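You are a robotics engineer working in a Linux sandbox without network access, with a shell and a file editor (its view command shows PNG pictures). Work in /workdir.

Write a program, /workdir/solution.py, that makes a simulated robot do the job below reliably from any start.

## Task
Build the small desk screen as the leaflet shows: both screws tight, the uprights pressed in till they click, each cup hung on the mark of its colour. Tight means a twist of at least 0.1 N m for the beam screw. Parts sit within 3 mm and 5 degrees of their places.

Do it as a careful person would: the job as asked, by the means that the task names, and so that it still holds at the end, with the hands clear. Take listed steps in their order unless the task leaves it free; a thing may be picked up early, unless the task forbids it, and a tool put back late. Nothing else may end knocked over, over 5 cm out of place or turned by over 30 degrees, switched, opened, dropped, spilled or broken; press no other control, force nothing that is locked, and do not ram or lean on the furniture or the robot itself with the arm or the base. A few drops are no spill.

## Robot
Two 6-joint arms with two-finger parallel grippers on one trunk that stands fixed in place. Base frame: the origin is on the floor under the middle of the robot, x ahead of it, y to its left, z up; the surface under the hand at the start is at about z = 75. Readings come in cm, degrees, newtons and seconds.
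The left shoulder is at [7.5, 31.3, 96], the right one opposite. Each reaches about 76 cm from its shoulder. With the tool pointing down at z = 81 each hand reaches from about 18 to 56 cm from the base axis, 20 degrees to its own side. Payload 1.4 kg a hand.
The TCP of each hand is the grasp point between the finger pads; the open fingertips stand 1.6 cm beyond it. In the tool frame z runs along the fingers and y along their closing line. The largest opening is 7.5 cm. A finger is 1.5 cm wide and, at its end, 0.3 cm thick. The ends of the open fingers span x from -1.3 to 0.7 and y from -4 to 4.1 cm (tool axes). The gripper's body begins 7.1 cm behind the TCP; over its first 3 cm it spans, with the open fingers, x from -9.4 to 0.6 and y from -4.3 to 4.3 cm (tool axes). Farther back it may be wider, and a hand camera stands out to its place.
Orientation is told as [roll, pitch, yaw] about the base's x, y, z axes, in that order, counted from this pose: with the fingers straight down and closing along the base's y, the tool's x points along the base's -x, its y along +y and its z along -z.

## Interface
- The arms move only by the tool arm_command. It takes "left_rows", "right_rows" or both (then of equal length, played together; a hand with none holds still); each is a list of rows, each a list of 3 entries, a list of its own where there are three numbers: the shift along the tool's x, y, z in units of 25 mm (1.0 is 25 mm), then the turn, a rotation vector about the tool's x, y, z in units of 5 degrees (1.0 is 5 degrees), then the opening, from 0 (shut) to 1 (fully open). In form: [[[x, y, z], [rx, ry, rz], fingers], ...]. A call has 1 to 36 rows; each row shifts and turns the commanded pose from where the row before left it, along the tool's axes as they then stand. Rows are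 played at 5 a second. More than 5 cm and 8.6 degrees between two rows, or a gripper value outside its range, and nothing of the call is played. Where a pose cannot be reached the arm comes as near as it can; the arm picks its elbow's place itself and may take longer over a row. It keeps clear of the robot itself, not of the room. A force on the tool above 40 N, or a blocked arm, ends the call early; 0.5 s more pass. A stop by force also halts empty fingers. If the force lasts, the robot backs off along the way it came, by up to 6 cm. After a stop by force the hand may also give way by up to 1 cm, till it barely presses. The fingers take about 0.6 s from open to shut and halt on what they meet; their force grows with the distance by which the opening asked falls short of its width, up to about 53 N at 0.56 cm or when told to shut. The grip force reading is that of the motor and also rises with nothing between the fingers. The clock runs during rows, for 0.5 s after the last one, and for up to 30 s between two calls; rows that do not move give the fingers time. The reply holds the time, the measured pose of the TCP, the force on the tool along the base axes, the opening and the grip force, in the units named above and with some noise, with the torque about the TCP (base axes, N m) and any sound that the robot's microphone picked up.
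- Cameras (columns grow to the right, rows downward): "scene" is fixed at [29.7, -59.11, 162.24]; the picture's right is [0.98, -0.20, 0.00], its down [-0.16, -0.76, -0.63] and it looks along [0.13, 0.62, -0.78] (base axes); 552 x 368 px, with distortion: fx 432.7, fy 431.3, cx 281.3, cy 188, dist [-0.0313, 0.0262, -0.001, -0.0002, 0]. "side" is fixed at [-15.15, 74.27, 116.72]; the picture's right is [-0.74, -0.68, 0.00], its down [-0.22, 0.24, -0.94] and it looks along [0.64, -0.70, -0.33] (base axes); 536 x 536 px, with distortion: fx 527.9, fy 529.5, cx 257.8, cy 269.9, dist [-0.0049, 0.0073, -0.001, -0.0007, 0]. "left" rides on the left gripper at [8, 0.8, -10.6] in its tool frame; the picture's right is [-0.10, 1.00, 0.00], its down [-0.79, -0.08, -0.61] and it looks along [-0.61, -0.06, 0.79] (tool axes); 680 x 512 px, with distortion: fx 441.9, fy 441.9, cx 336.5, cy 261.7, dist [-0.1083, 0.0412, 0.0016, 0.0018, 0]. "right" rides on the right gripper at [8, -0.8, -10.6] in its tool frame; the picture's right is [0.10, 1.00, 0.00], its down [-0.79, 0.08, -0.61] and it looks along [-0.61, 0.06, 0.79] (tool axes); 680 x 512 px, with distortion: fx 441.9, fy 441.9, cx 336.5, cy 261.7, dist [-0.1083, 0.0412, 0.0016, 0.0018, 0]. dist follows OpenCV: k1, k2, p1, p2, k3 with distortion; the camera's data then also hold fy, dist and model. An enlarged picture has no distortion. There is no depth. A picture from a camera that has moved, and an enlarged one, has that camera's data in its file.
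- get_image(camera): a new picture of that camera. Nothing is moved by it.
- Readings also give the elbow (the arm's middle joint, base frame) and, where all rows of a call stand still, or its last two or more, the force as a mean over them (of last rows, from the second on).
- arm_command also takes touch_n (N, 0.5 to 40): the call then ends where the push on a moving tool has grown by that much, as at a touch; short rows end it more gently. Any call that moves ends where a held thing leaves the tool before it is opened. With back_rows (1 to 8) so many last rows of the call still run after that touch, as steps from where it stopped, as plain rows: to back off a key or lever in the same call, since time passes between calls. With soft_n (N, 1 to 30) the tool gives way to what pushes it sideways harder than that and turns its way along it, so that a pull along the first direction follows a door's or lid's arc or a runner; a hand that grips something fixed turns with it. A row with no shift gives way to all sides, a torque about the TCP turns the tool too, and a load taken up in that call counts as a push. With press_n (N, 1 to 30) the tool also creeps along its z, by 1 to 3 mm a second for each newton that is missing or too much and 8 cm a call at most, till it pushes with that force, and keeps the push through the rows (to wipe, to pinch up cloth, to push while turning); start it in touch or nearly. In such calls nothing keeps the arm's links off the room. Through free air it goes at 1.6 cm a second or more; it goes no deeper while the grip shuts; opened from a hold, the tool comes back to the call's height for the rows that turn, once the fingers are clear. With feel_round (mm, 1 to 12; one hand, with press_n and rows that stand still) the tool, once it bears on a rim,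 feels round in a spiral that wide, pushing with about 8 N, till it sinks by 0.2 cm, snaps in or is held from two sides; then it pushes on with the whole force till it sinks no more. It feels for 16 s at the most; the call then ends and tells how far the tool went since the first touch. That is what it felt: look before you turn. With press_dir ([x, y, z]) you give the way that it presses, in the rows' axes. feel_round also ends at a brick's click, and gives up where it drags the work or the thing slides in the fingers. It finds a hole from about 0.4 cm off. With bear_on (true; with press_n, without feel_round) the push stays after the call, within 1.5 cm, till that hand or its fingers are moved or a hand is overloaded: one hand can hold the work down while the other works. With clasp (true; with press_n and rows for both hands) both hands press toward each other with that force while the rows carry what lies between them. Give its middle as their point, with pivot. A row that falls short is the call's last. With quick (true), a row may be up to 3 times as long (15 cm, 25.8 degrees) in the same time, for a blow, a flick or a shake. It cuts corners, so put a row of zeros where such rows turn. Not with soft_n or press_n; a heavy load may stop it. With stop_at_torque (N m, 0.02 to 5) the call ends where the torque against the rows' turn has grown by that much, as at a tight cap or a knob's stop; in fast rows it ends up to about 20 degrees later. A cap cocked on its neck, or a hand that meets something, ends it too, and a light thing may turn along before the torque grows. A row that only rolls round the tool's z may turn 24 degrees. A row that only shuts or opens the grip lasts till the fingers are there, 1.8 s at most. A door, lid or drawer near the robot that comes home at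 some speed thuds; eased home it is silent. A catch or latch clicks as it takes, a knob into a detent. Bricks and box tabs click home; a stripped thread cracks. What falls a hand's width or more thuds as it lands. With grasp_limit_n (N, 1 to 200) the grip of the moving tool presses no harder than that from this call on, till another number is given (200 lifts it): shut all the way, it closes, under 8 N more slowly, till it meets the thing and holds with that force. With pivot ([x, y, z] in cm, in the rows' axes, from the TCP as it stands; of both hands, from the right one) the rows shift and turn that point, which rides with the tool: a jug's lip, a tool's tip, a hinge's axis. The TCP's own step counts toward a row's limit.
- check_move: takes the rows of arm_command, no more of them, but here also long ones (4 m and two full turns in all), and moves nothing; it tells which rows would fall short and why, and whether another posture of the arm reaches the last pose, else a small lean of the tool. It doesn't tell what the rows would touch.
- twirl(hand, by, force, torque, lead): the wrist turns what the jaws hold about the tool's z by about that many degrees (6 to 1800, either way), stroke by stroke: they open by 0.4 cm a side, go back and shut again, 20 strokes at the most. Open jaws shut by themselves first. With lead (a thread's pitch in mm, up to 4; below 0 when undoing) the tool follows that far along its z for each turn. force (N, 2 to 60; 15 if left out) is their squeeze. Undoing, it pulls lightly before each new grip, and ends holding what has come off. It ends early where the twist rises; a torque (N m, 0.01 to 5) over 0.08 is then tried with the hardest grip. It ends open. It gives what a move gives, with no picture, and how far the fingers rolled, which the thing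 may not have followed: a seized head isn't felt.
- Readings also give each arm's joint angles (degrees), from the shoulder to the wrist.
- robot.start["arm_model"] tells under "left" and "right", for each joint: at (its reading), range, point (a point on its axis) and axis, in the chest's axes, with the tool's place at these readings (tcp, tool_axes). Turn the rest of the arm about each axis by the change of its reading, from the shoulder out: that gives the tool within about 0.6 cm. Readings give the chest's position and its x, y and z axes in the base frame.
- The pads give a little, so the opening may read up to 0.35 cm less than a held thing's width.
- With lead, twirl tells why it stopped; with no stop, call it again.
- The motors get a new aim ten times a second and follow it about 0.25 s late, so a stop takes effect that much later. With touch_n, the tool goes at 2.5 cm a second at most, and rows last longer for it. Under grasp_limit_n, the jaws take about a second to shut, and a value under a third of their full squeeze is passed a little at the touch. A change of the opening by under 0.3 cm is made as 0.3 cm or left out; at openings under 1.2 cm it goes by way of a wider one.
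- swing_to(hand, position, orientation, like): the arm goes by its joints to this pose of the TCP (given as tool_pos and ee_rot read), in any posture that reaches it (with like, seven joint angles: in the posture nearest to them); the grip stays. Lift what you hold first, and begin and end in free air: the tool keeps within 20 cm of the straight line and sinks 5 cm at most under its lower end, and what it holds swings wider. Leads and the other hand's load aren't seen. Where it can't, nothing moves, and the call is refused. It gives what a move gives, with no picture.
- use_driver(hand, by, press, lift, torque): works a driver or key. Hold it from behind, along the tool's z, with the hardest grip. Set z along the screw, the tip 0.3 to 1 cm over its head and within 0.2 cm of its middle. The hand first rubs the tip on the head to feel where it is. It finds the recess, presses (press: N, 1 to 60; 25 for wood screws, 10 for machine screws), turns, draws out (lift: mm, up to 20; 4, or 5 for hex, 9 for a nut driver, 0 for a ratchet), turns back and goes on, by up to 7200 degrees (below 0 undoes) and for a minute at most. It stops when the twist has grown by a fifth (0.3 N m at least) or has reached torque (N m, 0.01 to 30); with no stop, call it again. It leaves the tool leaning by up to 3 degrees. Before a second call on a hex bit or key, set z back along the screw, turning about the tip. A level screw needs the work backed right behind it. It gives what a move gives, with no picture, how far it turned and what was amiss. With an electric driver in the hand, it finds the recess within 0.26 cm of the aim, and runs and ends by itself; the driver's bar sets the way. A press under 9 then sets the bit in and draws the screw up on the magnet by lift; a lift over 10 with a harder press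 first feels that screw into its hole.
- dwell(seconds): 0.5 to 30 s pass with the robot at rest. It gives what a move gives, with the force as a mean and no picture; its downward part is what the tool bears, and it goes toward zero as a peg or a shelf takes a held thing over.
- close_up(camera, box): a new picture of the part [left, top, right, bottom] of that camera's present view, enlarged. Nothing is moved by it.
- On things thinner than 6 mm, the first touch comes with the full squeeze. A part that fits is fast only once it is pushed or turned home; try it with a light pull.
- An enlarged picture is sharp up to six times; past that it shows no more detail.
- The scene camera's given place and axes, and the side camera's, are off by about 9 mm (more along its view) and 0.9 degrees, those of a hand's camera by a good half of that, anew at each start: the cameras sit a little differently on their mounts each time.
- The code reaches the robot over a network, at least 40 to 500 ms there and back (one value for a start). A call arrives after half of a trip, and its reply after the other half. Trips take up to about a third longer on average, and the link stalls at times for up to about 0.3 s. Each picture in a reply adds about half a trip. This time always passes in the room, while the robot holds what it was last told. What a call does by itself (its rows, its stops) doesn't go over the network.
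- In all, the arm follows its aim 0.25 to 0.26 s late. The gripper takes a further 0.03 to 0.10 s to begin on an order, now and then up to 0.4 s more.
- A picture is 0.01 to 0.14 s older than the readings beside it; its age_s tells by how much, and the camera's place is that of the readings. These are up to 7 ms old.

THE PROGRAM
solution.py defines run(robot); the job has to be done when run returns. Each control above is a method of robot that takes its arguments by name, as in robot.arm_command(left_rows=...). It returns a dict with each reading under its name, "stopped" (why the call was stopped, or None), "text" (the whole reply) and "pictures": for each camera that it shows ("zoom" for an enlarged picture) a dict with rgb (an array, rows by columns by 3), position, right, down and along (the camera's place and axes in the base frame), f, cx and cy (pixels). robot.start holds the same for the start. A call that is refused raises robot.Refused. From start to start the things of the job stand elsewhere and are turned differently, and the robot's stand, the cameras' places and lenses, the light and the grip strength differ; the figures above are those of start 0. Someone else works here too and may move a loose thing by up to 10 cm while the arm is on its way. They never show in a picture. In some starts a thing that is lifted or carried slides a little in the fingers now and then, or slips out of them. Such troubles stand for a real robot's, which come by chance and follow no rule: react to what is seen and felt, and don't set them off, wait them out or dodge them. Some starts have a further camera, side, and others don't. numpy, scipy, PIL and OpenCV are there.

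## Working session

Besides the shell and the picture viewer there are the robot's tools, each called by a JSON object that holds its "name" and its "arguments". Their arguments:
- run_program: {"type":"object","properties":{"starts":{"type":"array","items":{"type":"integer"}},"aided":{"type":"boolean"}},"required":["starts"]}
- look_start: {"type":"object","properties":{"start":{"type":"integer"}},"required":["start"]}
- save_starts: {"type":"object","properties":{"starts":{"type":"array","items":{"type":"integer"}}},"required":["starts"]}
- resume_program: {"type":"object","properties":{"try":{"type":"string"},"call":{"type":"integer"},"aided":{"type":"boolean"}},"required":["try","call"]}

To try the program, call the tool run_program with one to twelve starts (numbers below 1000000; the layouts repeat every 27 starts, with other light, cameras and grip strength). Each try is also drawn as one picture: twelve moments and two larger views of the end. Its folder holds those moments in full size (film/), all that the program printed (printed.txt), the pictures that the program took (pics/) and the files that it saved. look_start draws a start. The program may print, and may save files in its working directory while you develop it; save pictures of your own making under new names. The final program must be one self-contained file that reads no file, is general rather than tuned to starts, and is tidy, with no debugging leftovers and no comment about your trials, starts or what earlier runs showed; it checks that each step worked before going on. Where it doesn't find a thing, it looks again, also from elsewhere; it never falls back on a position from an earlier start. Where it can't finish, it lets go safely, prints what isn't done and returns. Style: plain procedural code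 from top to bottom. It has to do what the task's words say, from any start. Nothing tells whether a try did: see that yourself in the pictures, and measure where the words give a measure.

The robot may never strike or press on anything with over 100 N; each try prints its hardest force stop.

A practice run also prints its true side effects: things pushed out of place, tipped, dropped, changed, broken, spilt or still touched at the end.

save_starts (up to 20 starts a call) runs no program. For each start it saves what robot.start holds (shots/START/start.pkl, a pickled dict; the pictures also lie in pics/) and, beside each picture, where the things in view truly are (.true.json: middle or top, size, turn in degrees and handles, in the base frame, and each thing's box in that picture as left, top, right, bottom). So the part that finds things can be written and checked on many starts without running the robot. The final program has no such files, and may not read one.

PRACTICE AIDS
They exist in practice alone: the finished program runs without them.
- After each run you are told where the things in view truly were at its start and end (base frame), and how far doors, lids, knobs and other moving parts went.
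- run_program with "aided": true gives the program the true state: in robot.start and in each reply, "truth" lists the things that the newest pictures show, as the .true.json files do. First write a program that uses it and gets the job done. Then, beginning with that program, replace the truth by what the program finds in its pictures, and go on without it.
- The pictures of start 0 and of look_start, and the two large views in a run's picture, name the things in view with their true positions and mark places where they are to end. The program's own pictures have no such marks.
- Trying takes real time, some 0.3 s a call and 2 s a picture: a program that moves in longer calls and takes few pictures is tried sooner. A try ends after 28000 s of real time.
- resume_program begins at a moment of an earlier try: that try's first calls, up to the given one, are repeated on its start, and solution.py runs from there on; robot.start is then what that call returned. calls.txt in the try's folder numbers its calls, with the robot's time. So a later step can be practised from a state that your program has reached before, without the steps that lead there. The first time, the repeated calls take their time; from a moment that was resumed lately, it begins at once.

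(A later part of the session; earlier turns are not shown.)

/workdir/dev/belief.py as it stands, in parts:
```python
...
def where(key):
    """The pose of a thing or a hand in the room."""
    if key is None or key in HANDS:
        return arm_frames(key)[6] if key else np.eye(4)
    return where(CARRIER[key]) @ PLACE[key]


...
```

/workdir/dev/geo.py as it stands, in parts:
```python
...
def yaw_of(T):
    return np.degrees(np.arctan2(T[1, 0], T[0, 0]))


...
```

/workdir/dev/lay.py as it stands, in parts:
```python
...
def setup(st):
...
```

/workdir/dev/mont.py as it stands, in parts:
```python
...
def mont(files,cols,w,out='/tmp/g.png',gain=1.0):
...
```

View /workdir/runs/035_start1/film.png

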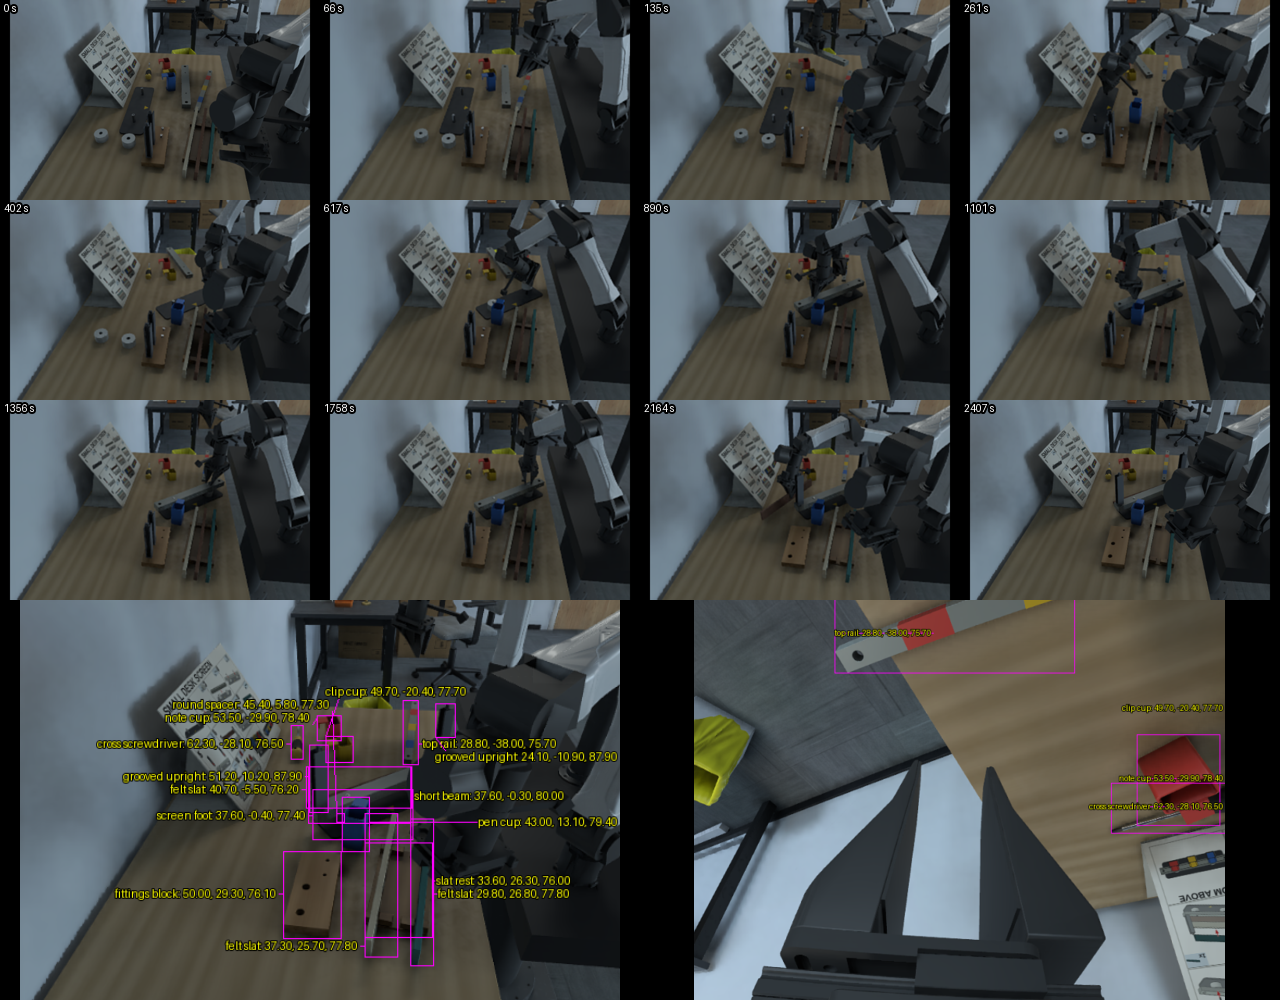

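```bash
cd /workdir/runs/035_start1; sed -n '/ENTER brown/,$p' trace.txt | grep -v "follow" | cut -c1-170 | head -40; ls ov_14[6-9]* ov_15* | tr '\n' ' '
```

```text
ENTER brown slat 0 True [0.13 0.19 12.38 0.12 -3.66 -0.28]
CHECKPOINT entered_brown slat call 1492 t 2320.10 cpu 233.42
  track right 7 miss [-0.03 1.00 -0.32 1.26 -0.35 -0.26] brown slat [0.00 -0.30 -0.21 -0.14 0.06 -0.02]
LOWER [0.39 0.13 10.29 0.33 -1.82 -0.41]
  track right 7 miss [-0.04 0.75 0.17 1.23 0.22 -0.28] brown slat [0.00 -0.29 -0.21 -0.13 0.07 -0.02]
LOWER [0.64 0.03 8.11 0.05 -2.05 -0.29]
  track right 7 miss [-0.02 0.22 -0.57 2.57 0.23 -0.27] brown slat [0.00 -0.29 -0.20 -0.13 0.07 -0.02]
LOWER [0.90 -0.01 6.57 -0.14 -2.26 -0.24]
  track right 7 miss [-0.07 -0.94 -2.31 4.91 0.39 -0.34] brown slat [0.00 -0.29 -0.21 -0.14 0.07 -0.02]
LOWER [0.89 -0.08 6.51 -0.34 -1.81 -0.24]
  track right 7 miss [-0.06 -0.89 -2.00 4.69 0.80 -1.45] brown slat [0.00 -0.29 -0.21 -0.14 0.08 -0.02]
LOWER [0.95 -0.31 6.37 -1.08 -1.96 -1.16]
  track right 7 miss [-0.06 -0.94 -2.33 5.07 0.85 -1.45] brown slat [0.00 -0.29 -0.21 -0.14 0.08 -0.02]
LOWER [0.93 -0.33 6.40 -1.13 -1.96 -1.14]
  track right 7 miss [-0.03 -0.95 -2.29 5.02 0.85 -1.22] brown slat [0.00 -0.29 -0.21 -0.14 0.08 -0.02]
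LOWER [0.93 -0.31 6.41 -1.05 -1.94 -0.92]
  track right 7 miss [-0.06 -1.04 -1.86 4.60 1.05 -1.48] brown slat [0.00 -0.29 -0.21 -0.14 0.08 -0.02]
LOWER [0.97 -0.40 6.32 -1.33 -1.89 -1.10]
  track right 7 miss [-0.05 -1.11 -2.02 4.81 1.10 -1.53] brown slat [0.00 -0.29 -0.21 -0.14 0.08 -0.02]
LOWER [0.97 -0.42 6.33 -1.39 -1.88 -1.13]
  track right 7 miss [-0.05 -1.17 -1.88 4.65 1.11 -1.62] brown slat [0.00 -0.29 -0.21 -0.14 0.08 -0.02]
LOWER [0.96 -0.43 6.34 -1.44 -1.81 -1.21]
  track right 7 miss [-0.06 -1.16 -1.93 4.68 1.10 -1.65] brown slat [0.00 -0.29 -0.21 -0.14 0.08 -0.02]
LOWER [0.95 -0.43 6.36 -1.44 -1.80 -1.24]
  track right 7 miss [-0.03 -1.20 -1.74 4.52 1.14 -1.65] brown slat [0.00 -0.29 -0.21 -0.14 0.08 -0.03]
LOWER [0.97 -0.45 6.32 -1.48 -1.79 -1.23]
  track right 7 miss [-0.20 -1.18 -1.88 4.67 1.20 -1.73] brown slat [0.00 -0.29 -0.21 -0.14 0.08 -0.03]
LOWER [0.97 -0.46 6.34 -1.56 -1.84 -1.30]
  track right 7 miss [0.00 -1.19 -1.86 4.64 1.22 -1.75] brown slat [0.00 -0.29 -0.21 -0.14 0.08 -0.03]
LOWER [0.97 -0.47 6.35 -1.59 -1.83 -1.30]
  track right 7 miss [-0.09 -1.20 -1.75 4.56 1.25 -1.74] brown slat [0.00 -0.29 -0.21 -0.14 0.09 -0.03]
LOWER [0.99 -0.48 6.32 -1.61 -1.84 -1.29]
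  track right 8 miss [-0.02 -1.24 -1.77 4.60 1.33 -1.75] brown slat [0.00 -0.29 -0.21 -0.14 0.09 -0.03]
LOWER [1.00 -0.51 6.33 -1.69 -1.83 -1.27]
  SHOW 1509 right 2 t 2366.00
  watch right brown slat 0.00 [0.85 -0.42 6.44 -1.72 -1.53 -1.44] sd [0.04 0.02 0.04 0.25 0.13 0.13]
  SHOW 1511 left 3 t 2366.00
  watch left brown slat 0.00 [0.85 -0.42 6.44 -1.71 -1.52 -1.43] sd [0.04 0.03 0.05 0.26 0.14 0.14]
  travel left [35.00 0.00 105.00 65.00 0.00 0.00] corners 2
  track left 17 miss [-0.21 0.31 0.20 -0.21 -0.02 0.30]
ov_1460_right.jpg ov_1461_left.jpg ov_1462_left.jpg ov_1463_left.jpg ov_1471_right.jpg ov_1472_right.jpg ov_1473_left.jpg ov_1474_left.jpg ov_1475_left.jpg ov_1478_right.jpg ov_1479_right.jpg ov_1480_left.jpg ov_1481_left.jpg ov_1482_left.jpg ov_1488_right.jpg ov_1489_right.jpg ov_1490_left.jpg ov_1491_left.jpg ov_1492_left.jpg ov_1509_right.jpg ov_1510_right.jpg ov_1511_left.jpg ov_1512_left.jpg ov_1513_left.jpg ov_1523_left.jpg ov_1524_left.jpg ov_1525_left.jpg 
```

```bash
cd /workdir/runs; grep -h "in hand" 035_start*/trace.txt /dev/null | cut -c1-80 | awk '{print}' | head -0; for s in 1 2 3 4 5 6; do echo "-- $s"; grep -h "in hand" 035_start$s/trace.txt | sed 's/  in hand //' | cut -c1-70 | paste -sd'|' | cut -c1-1100; done; cat /workdir/dev/mont.py
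```

```text
-- 1
beam [0.01 -0.05 -0.24 -0.38 0.02 0.06] 3.98|rail [0.07 -0.03 0.03 0.16 -0.00 -0.16] 2.13|pen [0.00 -0.09 -0.00 -0.02 0.58 1.04] 0.23|spacer 1 [-0.03 -0.05 -0.13 -1.44 0.35 0.10] 5.02|spacer 2 [0.03 0.01 0.05 0.16 0.13 -0.13] 5.07|beam [0.01 -0.01 0.01 -0.11 0.12 0.07] 3.98|screw 1 [0.07 -0.04 -0.00 -3.09 -1.74 0.05] 0.96|screw 2 [-0.14 -0.06 -0.05 -2.14 -0.76 0.09] 0.94|upright 1 [0.01 -0.04 0.07 -0.31 -0.47 -0.44] 2.03|upright 2 [0.10 0.08 -0.20 0.11 -1.08 0.37] 2.03|brown slat [0.11 -0.10 -0.02 -0.24 -1.00 -0.53] 0.81|brown slat [0.11 -0.03 -0.71 -1.19 -2.43 -0.81] 0.81|brown slat [-0.02 -0.01 -0.05 1.61 -0.23 -0.27] 0.78|brown slat [0.15 -0.20 0.29 -0.99 -1.66 -0.62] 0.81|brown slat [-0.08 0.03 -1.26 -0.35 -1.66 -0.58] 0.81
-- 2
beam [-0.06 0.07 -0.14 0.19 -0.16 -0.22] 3.99|rail [-0.06 0.03 -0.09 -0.29 0.34 0.05] 2.15|pen [-0.06 0.08 0.12 0.09 0.05 0.22] 4.55|spacer 1 [0.06 -0.01 0.20 0.75 -0.09 -0.00] 4.95|spacer 2 [0.03 -0.10 0.27 0.15 1.05 0.11] 5.08|beam [0.17 0.03 0.04 -0.28 -0.01 0.12] 3.99|screw 1 [0.09 0.00 0.03 1.38 -0.01 -0.05] 0.92|screw 2 [0.02 -0.02 -0.03 -0.65 -0.24 -0.02] 0.96|upright 1 [0.12 -0.01 0.00 -0.04 -0.40 -0.08] 2.01|upright 2 [0.19 -0.02 0.10 -0.21 -0.61 -0.02] 2.01|brown slat [0.05 0.29 -0.03 -8.16 -1.22 -0.05] 0.82|brown slat [0.00 -0.10 -0.16 0.66 0.10 -0.07] 0.82|brown slat [0.04 -0.04 -0.14 1.22 1.54 -0.11] 0.82|brown slat [-0.01 -0.03 -0.42 1.27 0.45 -0.09] 0.79|brown slat [-0.09 -0.06 -0.27 1.03 -0.08 0.02] 0.79
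-- 3
beam [-0.13 -0.05 -0.11 0.70 -0.96 -0.16] 3.99|rail [0.03 -0.02 0.01 0.20 -0.22 0.14] 2.12|pen [-0.15 -0.25 -0.07 -1.01 0.60 0.22] 4.56|spacer 1 [-0.04 -0.08 0.08 -1.13 0.15 -0.12] 4.96
-- 4
beam [-0.06 -0.05 -0.07 0.05 -0.05 -0.07] 3.99|rail [-0.19 -0.03 -0.11 0.68 0.51 0.37] 2.13|pen [-0.05 -0.05 -0.06 -0.04 0.01 0.54] 0.24|spacer 1 [0.08 0.05 -0.29 1.08 -0.02 -0.30] 5.04|spacer 2 [-0.09 -0.08 -0.15 -0.72 0.23 -0.03] 5.11|beam [-0.05 -0.00 -0.08 -0.30 -0.28 -0.27] 3.99|screw 1 [0.06 0.01 -0.01 0.78 -0.92 0.07] 0.94|screw 2 [-0.02 -0.04 0.01 1.56 0.65 -0.04] 0.94
-- 5
beam [-0.15 -0.04 0.08 0.05 0.49 0.16] 3.99|rail [-0.01 -0.02 0.05 -0.07 0.16 0.14] 2.13|pen [0.02 0.12 -0.04 2.71 0.21 -0.42] 4.56|spacer 1 [0.06 0.00 0.09 -0.27 -0.47 -0.07] 5.04|spacer 2 [-0.14 -0.06 -0.01 0.17 -1.75 0.26] 5.09|beam [-0.12 -0.02 0.05 0.13 0.52 -0.01] 3.99|screw 1 [-0.25 -0.07 0.01 -1.98 -0.37 -0.01] 0.93|screw 2 [-0.09 -0.02 0.03 -0.51 0.44 0.11] 0.93|upright 1 [-0.12 0.07 0.09 0.60 1.14 0.43] 2.02|upright 2 [0.05 0.03 0.16 0.22 -0.36 0.22] 2.02|brown slat [-0.13 0.42 -0.93 2.89 -0.45 0.53] 0.80|brown slat [0.12 -0.04 -0.68 -0.94 -2.57 -0.78] 0.80|beige slat [0.05 0.02 -0.39 -1.27 0.17 0.27] 0.80
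-- 6
beam [0.06 0.06 -0.09 -0.50 1.13 0.36] 3.99|rail [-0.11 -0.06 -0.08 0.47 0.45 -0.04] 2.13|pen [-0.05 -0.10 -0.04 -0.04 0.17 0.36] 0.24|spacer 1 [-0.25 -0.01 -0.10 -0.40 1.37 -0.19] 5.07|spacer 2 [-0.00 -0.00 0.12 -0.52 -0.88 0.26] 4.98|beam [0.08 -0.01 -0.05 0.50 -0.35 -0.12] 3.99|screw 1 [-0.09 -0.05 -0.07 0.59 0.06 0.03] 0.96
import sys,cv2,numpy as np,glob
def mont(files,cols,w,out='/tmp/g.png',gain=1.0):
    ims=[]
    for f in files:
        im=cv2.imread(f) if isinstance(f,str) else f
        h=int(w*512/680); im=cv2.resize(im,(w,h),interpolation=cv2.INTER_AREA if im.shape[1]>w else cv2.INTER_CUBIC)
        if gain!=1: im=(255*(im/255.)**(1/gain)).astype(np.uint8)
        if isinstance(f,str): cv2.putText(im,f.split('/')[-1][:-4],(3,14),0,0.45,(0,255,255),1)
        ims.append(im)
    while len(ims)%cols: ims.append(np.zeros_like(ims[0]))
    cv2.imwrite(out,np.vstack([np.hstack(ims[i:i+cols]) for i in range(0,len(ims),cols)]))
def picfiles(n):
    run=glob.glob(f'/workdir/runs/{int(n):03d}_*')[0]
    return sorted([f for f in glob.glob(f'{run}/pics/*.png') if '/000_' not in f],key=lambda f:int(f.split('/')[-1].split('_')[0]))
if __name__=='__main__':
    import os
    if os.path.exists('/tmp/g.png'): os.remove('/tmp/g.png')
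    fs=picfiles(sys.argv[1])
    cols,w=int(sys.argv[2]),int(sys.argv[3])
    ids=[]
    for a in sys.argv[4].split(','):
        if '-' in a: x,y=a.split('-'); ids+=range(int(x),int(y)+1)
        else: ids.append(int(a))
    mont([fs[i] for i in ids],cols,w,gain=float(sys.argv[5]) if len(sys.argv)>5 else 1)
```

```bash
cd /workdir/runs/035_start1; python3 -c "
import sys; sys.path.insert(0,'/workdir/dev')
import mont
mont.mont(['ov_1478_right.jpg','ov_1480_left.jpg','ov_1488_right.jpg','ov_1490_left.jpg','ov_1509_right.jpg','ov_1511_left.jpg'],2,680)"
```

```text
(no output)
```

View /tmp/g.png

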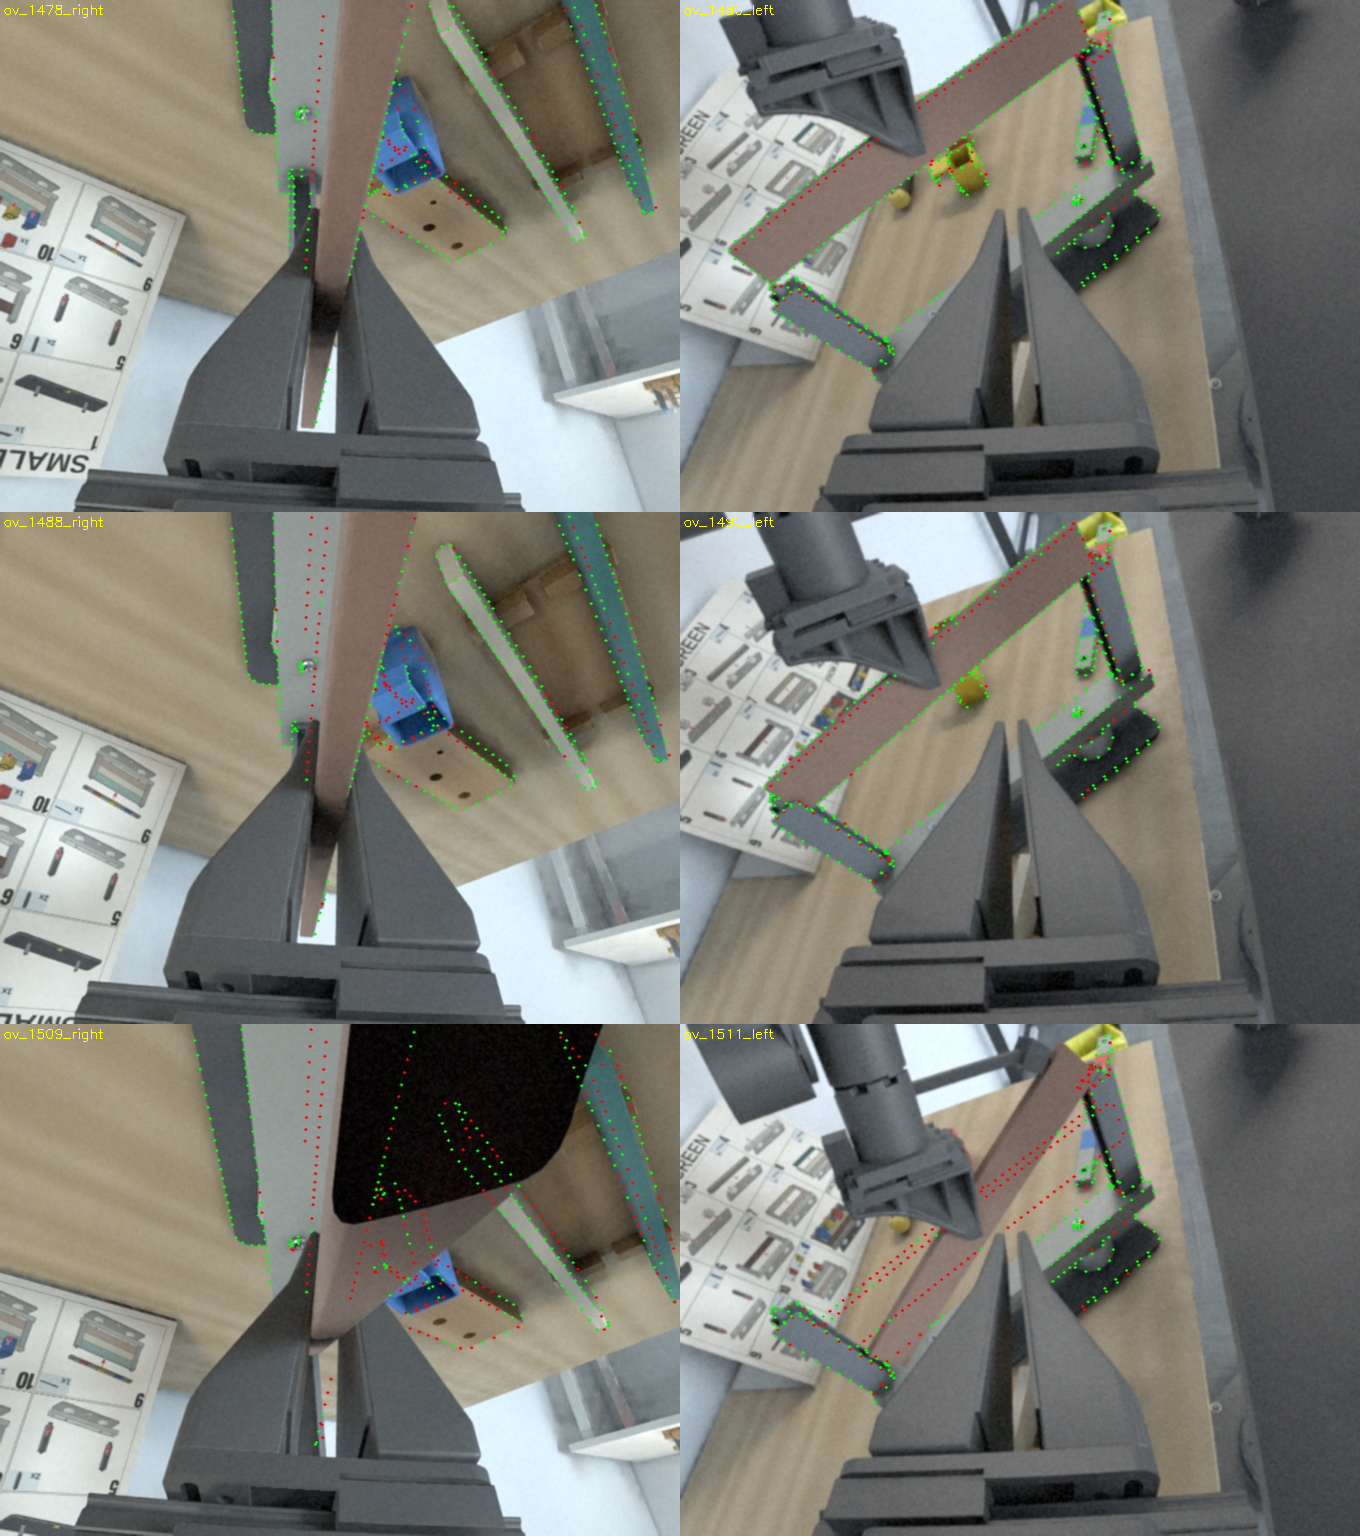

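```bash
cd /workdir/runs/035_start1; python3 -c "
import sys; sys.path.insert(0,'/workdir/dev')
import mont
mont.mont(['ov_1481_left.jpg','ov_1482_left.jpg','ov_1491_left.jpg','ov_1492_left.jpg'],2,680)"; sed -n '/SHOW 1475/,/SHOW 1480/p' trace.txt | grep follow | cut -c1-120 | tail -22
```

```text
(no output)
```

View /tmp/g.png

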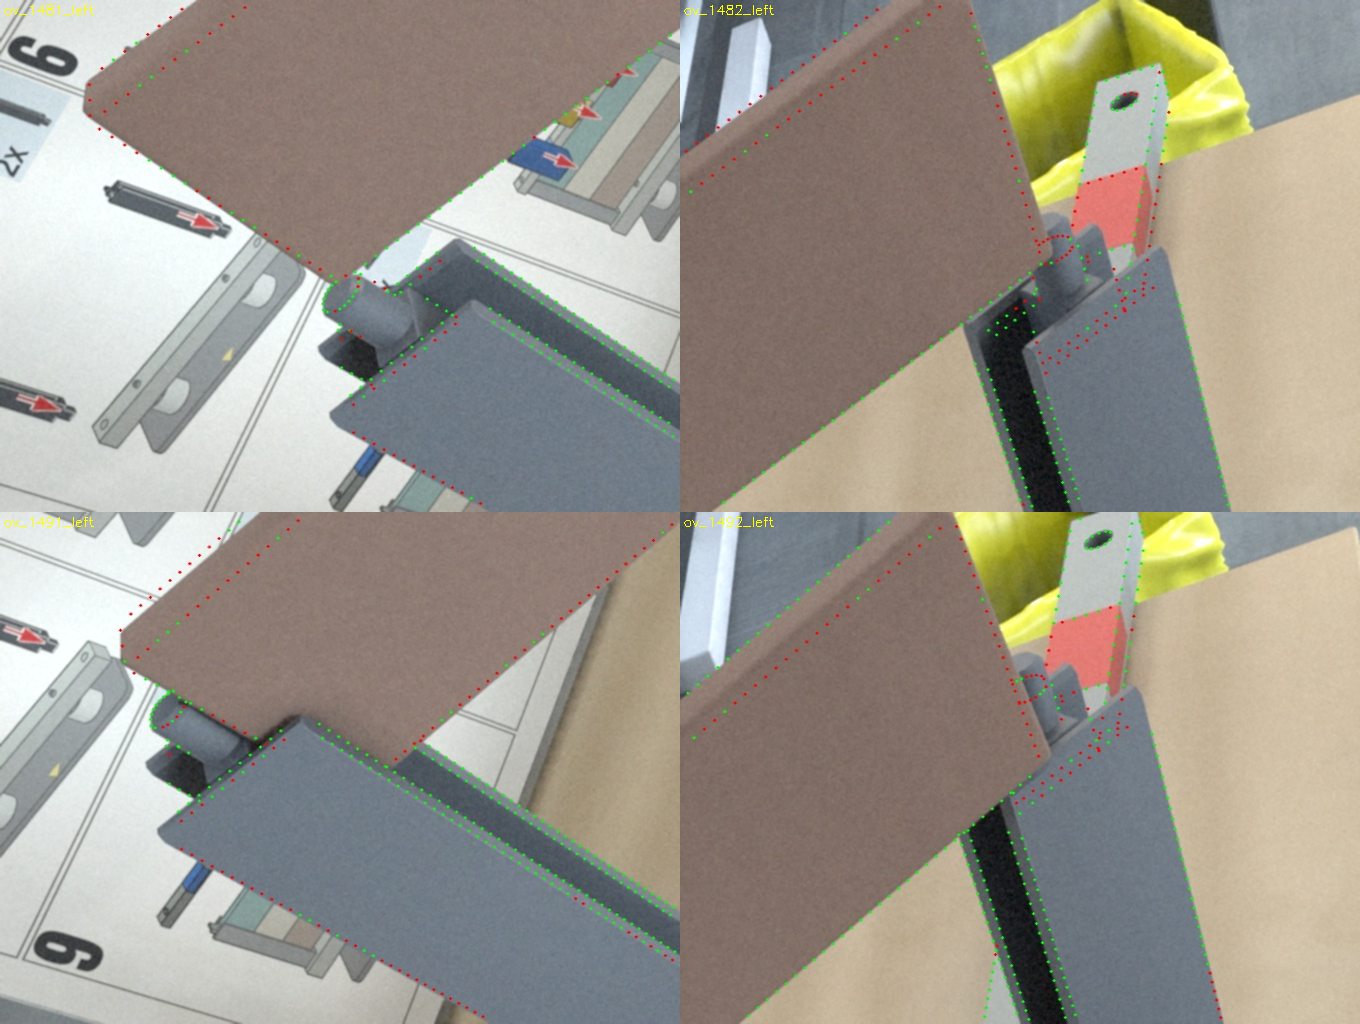

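```bash
cd /workdir/runs; for s in 035_start1 035_start2 035_start5 034_start0; do grep -h FINAL $s/trace.txt | sed 's/) (/\n/g' | grep -i "groove\|short\|beam\|top" | paste -sd' '; done; python3 - <<'E'
import json,glob
f=sorted(glob.glob('/workdir/runs/035_start1/pics/*.true.json'))
print(len(f), f[-1:] )
import os
print([x for x in os.listdir('/workdir/runs/035_start1') if not x.startswith(('ov_','cp_'))])
E
ls /workdir/runs/035_start1/pics | tail -4; cat /workdir/runs/035_start1/printed.txt | tail -5
```

```text
short [-0.06 -0.08 5.00] 0 beam [9.98 -0.06 5.40] 0 grooved [17.10 -0.04 12.90] 0 beam [-9.96 -0.08 5.40] 0 grooved [-17.24 0.02 12.90] 0))
short [-0.00 0.00 5.00] 0 beam [9.97 -0.04 5.40] 0 grooved [17.19 -0.20 12.90] 0 beam [-10.04 0.11 5.40] 0 grooved [-17.19 0.05 12.90] 0))
short [-0.06 -0.08 5.00] 0 beam [10.00 -0.02 5.40] 0 grooved [17.16 -0.16 13.00] 0 beam [-10.00 0.02 5.40] 0 grooved [-17.28 -0.00 12.90] 0))

0 []
['film', 'calls.txt', 'solution.py', 'trace.txt', 'printed.txt', 'pics', 'log.pkl', 'film.png']
993_left.json
993_left.png
994_zoom.json
994_zoom.png
Not done: brown slat, beige slat, teal slat, rail, pen, clip, note
```

```bash
cd /workdir/runs; grep -h "CHECK " 035_start*/trace.txt | cut -c1-90; sed -n '/CHECKPOINT entered_upright 2/,/done_upright 2/p' 035_start1/trace.txt | grep "follow\|SHOW" | cut -c1-110
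```

```text
CHECK spacer 1 [0.01 -0.04 -0.02 -0.42 0.39 0.05] [0.01 -0.04 -0.02]
CHECK spacer 2 [-0.05 -0.13 0.02 -1.18 0.27 0.13] [-0.05 -0.13 0.02]
CHECK beam [-0.04 0.01 -0.02 -0.26 0.29 0.30] [-0.04 -0.04 0.03 -0.04 0.06 -0.07]
CHECK upright 1 [-0.00 -0.14 0.09 0.44 0.08 0.25] [-0.00 -0.13 0.09]
CHECK upright 2 [-0.06 -0.06 -0.17 1.31 -0.44 0.06] [-0.05 -0.02 -0.17]
CHECK brown slat [0.73 -0.25 2.43 -0.69 -0.30 -0.38] [0.73 -0.14 2.34 0.73 -0.35 2.52]
CHECK spacer 1 [-0.11 -0.09 -0.00 0.09 0.04 -0.01] [-0.11 -0.09 -0.00]
CHECK spacer 2 [-0.11 -0.07 0.00 -0.18 0.11 -0.29] [-0.11 -0.07 0.00]
CHECK beam [0.06 0.06 -0.03 0.15 0.05 0.21] [0.06 0.02 -0.02 0.06 0.10 -0.04]
CHECK upright 1 [-0.05 -0.06 -0.10 0.47 0.36 0.17] [-0.06 -0.04 -0.10]
CHECK upright 2 [-0.05 -0.06 0.06 1.30 -0.53 0.39] [-0.04 -0.02 0.06]
CHECK spacer 1 [-0.03 -0.06 -0.04 -0.31 0.31 0.01] [-0.03 -0.06 -0.04]
CHECK spacer 1 [-0.05 -0.04 -0.02 -0.17 0.27 0.08] [-0.05 -0.04 -0.02]
CHECK spacer 2 [0.00 -0.05 -0.10 -0.49 -0.02 0.08] [0.00 -0.05 -0.10]
CHECK beam [0.10 0.04 -0.04 -0.45 0.06 0.07] [0.10 0.02 -0.03 0.10 0.05 -0.05]
CHECK spacer 1 [0.04 -0.11 -0.01 -0.59 0.08 0.35] [0.04 -0.11 -0.01]
CHECK spacer 2 [-0.02 -0.03 -0.10 -0.88 0.29 0.18] [-0.02 -0.03 -0.10]
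CHECK beam [-0.05 0.02 -0.04 -0.24 0.03 0.04] [-0.05 0.01 -0.04 -0.05 0.02 -0.05]
CHECK upright 1 [-0.03 -0.13 -0.04 -0.06 -0.38 -0.59] [-0.02 -0.13 -0.04]
CHECK upright 2 [-0.09 -0.12 0.16 0.37 -0.20 0.83] [-0.09 -0.11 0.16]
CHECK brown slat [-0.11 0.14 -0.15 -0.07 -0.11 -0.24] [-0.11 0.21 -0.18 -0.11 0.07 -0.11]
CHECK beige slat [1.12 0.21 0.63 1.10 -1.06 -1.05] [1.13 0.52 0.33 1.11 -0.09 0.94]
CHECK spacer 1 [-0.23 -0.12 0.08 -0.18 0.29 0.04] [-0.23 -0.12 0.08]
CHECK spacer 2 [-0.06 -0.08 -0.03 -0.48 0.60 -0.10] [-0.06 -0.08 -0.03]
CHECK beam [-0.04 0.02 -0.02 -0.33 0.06 -0.04] [-0.04 0.02 -0.01 -0.04 0.01 -0.03]
   follow left foot 77 0.82 0.77 [-0.03 -0.06 -0.01 -0.09 0.02 0.03] 
   follow left beam 176 0.91 4.09 [-0.05 -0.01 -0.01 -0.01 -0.02 0.10] 
   follow left upright 2 653 0.93 0.45 [0.00 0.00 0.00 0.04 0.04 -0.09] 
  SHOW 1314 left 2 t 2037.30
   follow right foot 200 1.00 0.13 [0.01 -0.00 -0.00 0.00 0.01 0.00] 
   follow right spacer 1 13 1.00 0.22 [-0.00 0.01 -0.00 0.00 -0.00 -0.02] 
   follow right spacer 2 30 0.87 0.24 [0.01 -0.00 -0.00 -0.01 -0.00 0.03] 
   follow right beam 362 0.85 0.64 [-0.01 0.00 0.00 0.02 -0.01 -0.01] 
   follow right screw 1 13 0.91 0.03 [-0.00 0.00 0.00 0.00 -0.00 -0.00] 
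   follow right screw 2 27 0.73 0.02 [0.00 -0.00 -0.00 0.00 -0.01 0.00] 
   follow right upright 1 45 0.93 0.02 [0.00 0.00 0.00 0.02 0.00 -0.01] 
   follow right upright 2 452 0.82 3.57 [-0.02 0.03 -0.05 -0.04 -0.05 0.13] 
  SHOW 1316 right 2 t 2037.30
   follow left foot 96 0.93 2.76 [0.13 0.04 0.04 0.06 -0.09 -0.12] 
   follow left spacer 2 33 0.88 0.14 [0.01 0.00 -0.00 -0.01 0.01 -0.01] 
   follow left beam 301 0.80 2.05 [-0.02 -0.02 -0.02 -0.04 -0.10 0.10] 
   follow left screw 2 14 0.96 0.05 [0.00 0.00 0.00 0.01 0.00 -0.00] 
   follow left upright 2 377 0.85 6.32 [-0.31 -0.00 -0.23 1.33 -0.12 -0.03] 
   follow left upright 2 377 0.89 0.60 [-0.02 -0.02 0.01 0.23 -0.09 0.08] 
  SHOW 1329 left 2 t 2068.70
```

```bash
cd /workdir/dev; cat lay.py; cat t14.py; python3 - <<'E'
from lay import *
for st in range(20):
    setup(st)
    print(st,' '.join(f"{n.split()[0][:5]}({where(n)[0,3]:.0f},{where(n)[1,3]:.0f},{yaw_of(where(n)):.0f})" for n in ['foot','beam','rail','brown slat','beige slat','teal slat','block','spacer 1','spacer 2','pen','clip','note']))
E
```

```text
from grasp import *
import devlib,pickle,sys
np.set_printoptions(precision=1,suppress=True,linewidth=170)
def setup(st):
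    begin_belief(pickle.load(open(f'/workdir/shots/{st}/start.pkl','rb'))); FIXTURES.clear()
    for h in HANDS: ARM[h]['grip']=7.5; ARM[h]['read']=HOME+[40*SIDE[h],0,0,0,0,0]
    T=devlib.truth_poses(devlib.truth_of(st)); g=lambda k:[t for n,t in T if n==k]
    for n in('foot','beam','rail','pen','clip','note'): believe(n,None,g(n)[0],np.zeros(6))
    for n,t in zip(SPACERS,sorted(g('spacer'),key=lambda t:t[0,3])): believe(n,None,t,np.zeros(6))
    for n,t in zip(('teal slat','brown slat','beige slat'),sorted(g('slat'),key=lambda t:t[0,3])): believe(n,None,t,np.zeros(6))
    u=sorted(g('upright'),key=lambda t:t[1,3]); B=u[0]@shift(0.26,-1.5,-2.8); believe('block',None,B,np.zeros(6))
    for n,o in FITTINGS.items(): believe(n,'block',shift(*o),np.zeros(6))
    FIXTURES['rest']=(where('brown slat'),REST)
if __name__=='__main__':
  for st in range(20):
    setup(st); out=[]
    for n in SPACERS+SCREWS+UPRIGHTS:
        tools,w,dis=grasps_of(n)
        m=tool_merit('left',where(n)@tools,w,surroundings('left',[n]),3); k=(m-dis).argmax()
        out.append(f'{n[:2]}{where(n)[:2,3].round().astype(int)} m{m[k]:.1f} l{tilt_of(tools[k]@pose(DOWN)):.0f}')
    print(st,*out)
from devrun import *
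import mont
np.set_printoptions(precision=3,suppress=True,linewidth=190)
def moved(o,T):
    e=o['edges'].copy(); e[:,:3]=apply(T,e[:,:3]); return e,[box(a+T[:3,3],b+T[:3,3]) for a,b,c in o['solids']]
u=SHAPES['upright 1']; low=dict(u); low['edges']=u['edges'][u['edges'][:,2]<13]
parts=[moved(SHAPES['beam'],np.eye(4)),moved(SHAPES['foot'],shift(z=-3.8)),moved(low,shift(-17.2,0,2.4))]
whole=shape(sum([p[1] for p in parts],[]),[p[0] for p in parts])
ims=[]
for pics,T,sol,B,solb in pickle.load(open('/workdir/runs/031_start0/views.pkl','rb')):
    views=[make_view(p) for p in pics]
    cov=np.diag([.3,.3,.3,1,1,1])**2
    for _ in range(3): B,M,_,share,c=refine_pose(views,whole,B,B,cov,solb[:12])
    U=B@shift(-17.2,0,2.4); v=views[2]
    print(share,c,np.sqrt(np.diag(np.linalg.inv(M))),inverse(U)[:3,3])
    im=(255*(v['smooth']/np.percentile(v['smooth'],99)).clip(0,1)**0.8).astype(np.uint8)[...,::-1].copy()
    for z,col in ((13.8,(255,0,0)),(14.0,(0,255,0)),(14.2,(0,0,255))):
        pts=np.vstack([np.linspace((-1.39,s*1.025,z),(1.39,s*1.025,z),25) for s in(-1,1)])
        for p in project(v,apply(U,pts)): cv2.circle(im,(int(p[0]*8),int(p[1]*8)),7,col,-1,cv2.LINE_AA,3)
    for z,col in ((15.0,(255,0,0)),(15.2,(0,255,0))):
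        a=np.linspace(0,6.28,24)
        for p in project(v,apply(U,np.c_[0.27*np.cos(a),0.27*np.sin(a),z+0*a])): cv2.circle(im,(int(p[0]*8),int(p[1]*8)),6,col,-1,cv2.LINE_AA,3)
    c=project(v,apply(U,[(0,0,14.4)]))[0].astype(int); c=np.clip(c,(200,150),(480,362))
    ims.append(im[c[1]-150:c[1]+150,c[0]-200:c[0]+200])
mont.mont(ims,2,760)
0 foot(62,7,-90) beam(42,-13,-84) rail(34,-13,-92) brown(35,30,-92) beige(38,30,-92) teal(31,30,-92) block(51,35,-98) space(63,36,-167) space(73,31,-164) pen(53,-15,-84) clip(53,-22,-92) note(53,-33,-83)
1 foot(62,7,-90) beam(41,-14,-87) rail(31,-11,-103) brown(34,26,-98) beige(37,26,-98) teal(30,27,-98) block(50,29,-91) space(61,29,-175) space(72,27,-145) pen(49,-10,-74) clip(50,-20,-70) note(54,-30,-74)
2 foot(62,7,-90) beam(41,-20,-86) rail(33,-7,-94) brown(34,32,-83) beige(38,32,-83) teal(30,32,-83) block(51,34,-90) space(60,33,162) space(73,29,-151) pen(51,-9,-81) clip(51,-18,-94) note(51,-33,-89)
3 foot(62,7,-90) beam(42,-13,-84) rail(29,-11,-72) brown(32,28,-91) beige(35,28,-91) teal(28,28,-91) block(50,33,-87) space(64,30,176) space(70,44,-171) pen(54,-15,-96) clip(52,-23,-96) note(54,-36,-95)
4 foot(62,7,-90) beam(42,-14,-93) rail(28,-12,-90) brown(34,29,-85) beige(38,29,-85) teal(30,28,-85) block(50,33,-94) space(60,37,161) space(71,33,-178) pen(50,-12,-80) clip(50,-21,-109) note(50,-36,-93)
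5 foot(62,7,-90) beam(43,-10,-89) rail(35,-14,-93) brown(36,29,-86) beige(40,30,-86) teal(33,29,-86) block(50,29,-92) space(68,44,163) space(72,23,170) pen(50,-0,-121) clip(51,-22,-99) note(50,-35,-98)
6 foot(62,7,-90) beam(42,-12,-87) rail(28,-11,-75) brown(34,28,-109) beige(38,26,-109) teal(31,29,-109) block(50,38,-93) space(68,45,146) space(69,31,177) pen(51,-14,-81) clip(55,-27,-89) note(54,-36,-102)
7 foot(62,7,-90) beam(43,-13,-88) rail(29,-10,-109) brown(38,31,-92) beige(42,30,-92) teal(34,31,-92) block(50,35,-85) space(72,41,-168) space(74,24,179) pen(51,-14,-88) clip(51,-21,-92) note(53,-32,-116)
8 foot(62,7,-90) beam(42,-10,-95) rail(33,-17,-84) brown(35,30,-82) beige(39,30,-82) teal(32,29,-82) block(50,36,-87) space(62,32,158) space(68,45,157) pen(51,-14,-94) clip(51,-23,-89) note(54,-34,-97)
9 foot(62,8,-90) beam(42,-20,-87) rail(33,-20,-86) brown(32,27,-111) beige(35,25,-111) teal(28,28,-111) block(51,30,-90) space(51,44,169) space(63,31,-169) pen(52,-9,-99) clip(52,-18,-103) note(51,-36,-93)
10 foot(62,12,-90) beam(42,-10,-84) rail(30,-9,-98) brown(29,28,-91) beige(32,28,-91) teal(25,29,-91) block(50,36,-93) space(60,43,-166) space(70,36,-168) pen(51,-8,-93) clip(52,-16,-92) note(51,-25,-98)
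11 foot(62,7,-90) beam(43,-12,-88) rail(28,-13,-93) brown(35,26,-98) beige(38,26,-98) teal(31,27,-98) block(50,35,-94) space(64,29,-155) space(70,39,154) pen(52,-11,-85) clip(51,-21,-76) note(53,-30,-98)
12 foot(62,5,-91) beam(42,-13,-83) rail(27,-11,-96) brown(37,30,-84) beige(41,31,-84) teal(33,30,-84) block(50,33,-90) space(67,28,164) space(74,42,163) pen(51,-14,-92) clip(53,-22,-90) note(54,-35,-99)
13 foot(62,7,-90) beam(40,-16,-88) rail(32,-11,-84) brown(31,28,-78) beige(35,28,-78) teal(28,27,-78) block(51,39,-94) space(64,41,165) space(74,32,169) pen(49,-11,-91) clip(50,-21,-98) note(50,-31,-83)
14 foot(62,9,-91) beam(42,-16,-87) rail(30,-11,-89) brown(32,28,-85) beige(36,29,-85) teal(29,28,-85) block(51,34,-89) space(61,40,-153) space(73,27,160) pen(53,-14,-87) clip(54,-22,-106) note(57,-37,-114)
15 foot(62,7,-90) beam(43,-14,-86) rail(29,-12,-100) brown(35,32,-88) beige(39,32,-88) teal(31,32,-88) block(50,28,-89) space(64,44,-175) space(74,31,153) pen(51,-13,-88) clip(54,-21,-78) note(53,-31,-93)
16 foot(62,6,-90) beam(43,-22,-92) rail(31,-14,-101) brown(35,29,-96) beige(39,28,-96) teal(31,29,-96) block(51,25,-91) space(68,45,-141) space(71,29,-161) pen(52,-13,-92) clip(51,-24,-105) note(51,-35,-108)
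17 foot(61,6,-90) beam(41,-18,-89) rail(29,-14,-73) brown(31,27,-109) beige(34,26,-109) teal(27,28,-109) block(51,34,-93) space(64,31,153) space(69,42,-156) pen(51,-4,-117) clip(49,-15,-108) note(54,-33,-82)
18 foot(62,7,-90) beam(42,-20,-91) rail(33,-17,-99) brown(34,28,-79) beige(38,29,-79) teal(30,27,-79) block(51,38,-87) space(63,45,178) space(65,30,156) pen(49,-13,-91) clip(51,-25,-108) note(50,-35,-103)
19 foot(62,6,-89) beam(43,-9,-89) rail(33,-13,-105) brown(32,26,-89) beige(36,26,-89) teal(29,26,-89) block(51,35,-82) space(65,29,168) space(73,40,164) pen(51,-11,-89) clip(52,-21,-105) note(54,-31,-108)
```

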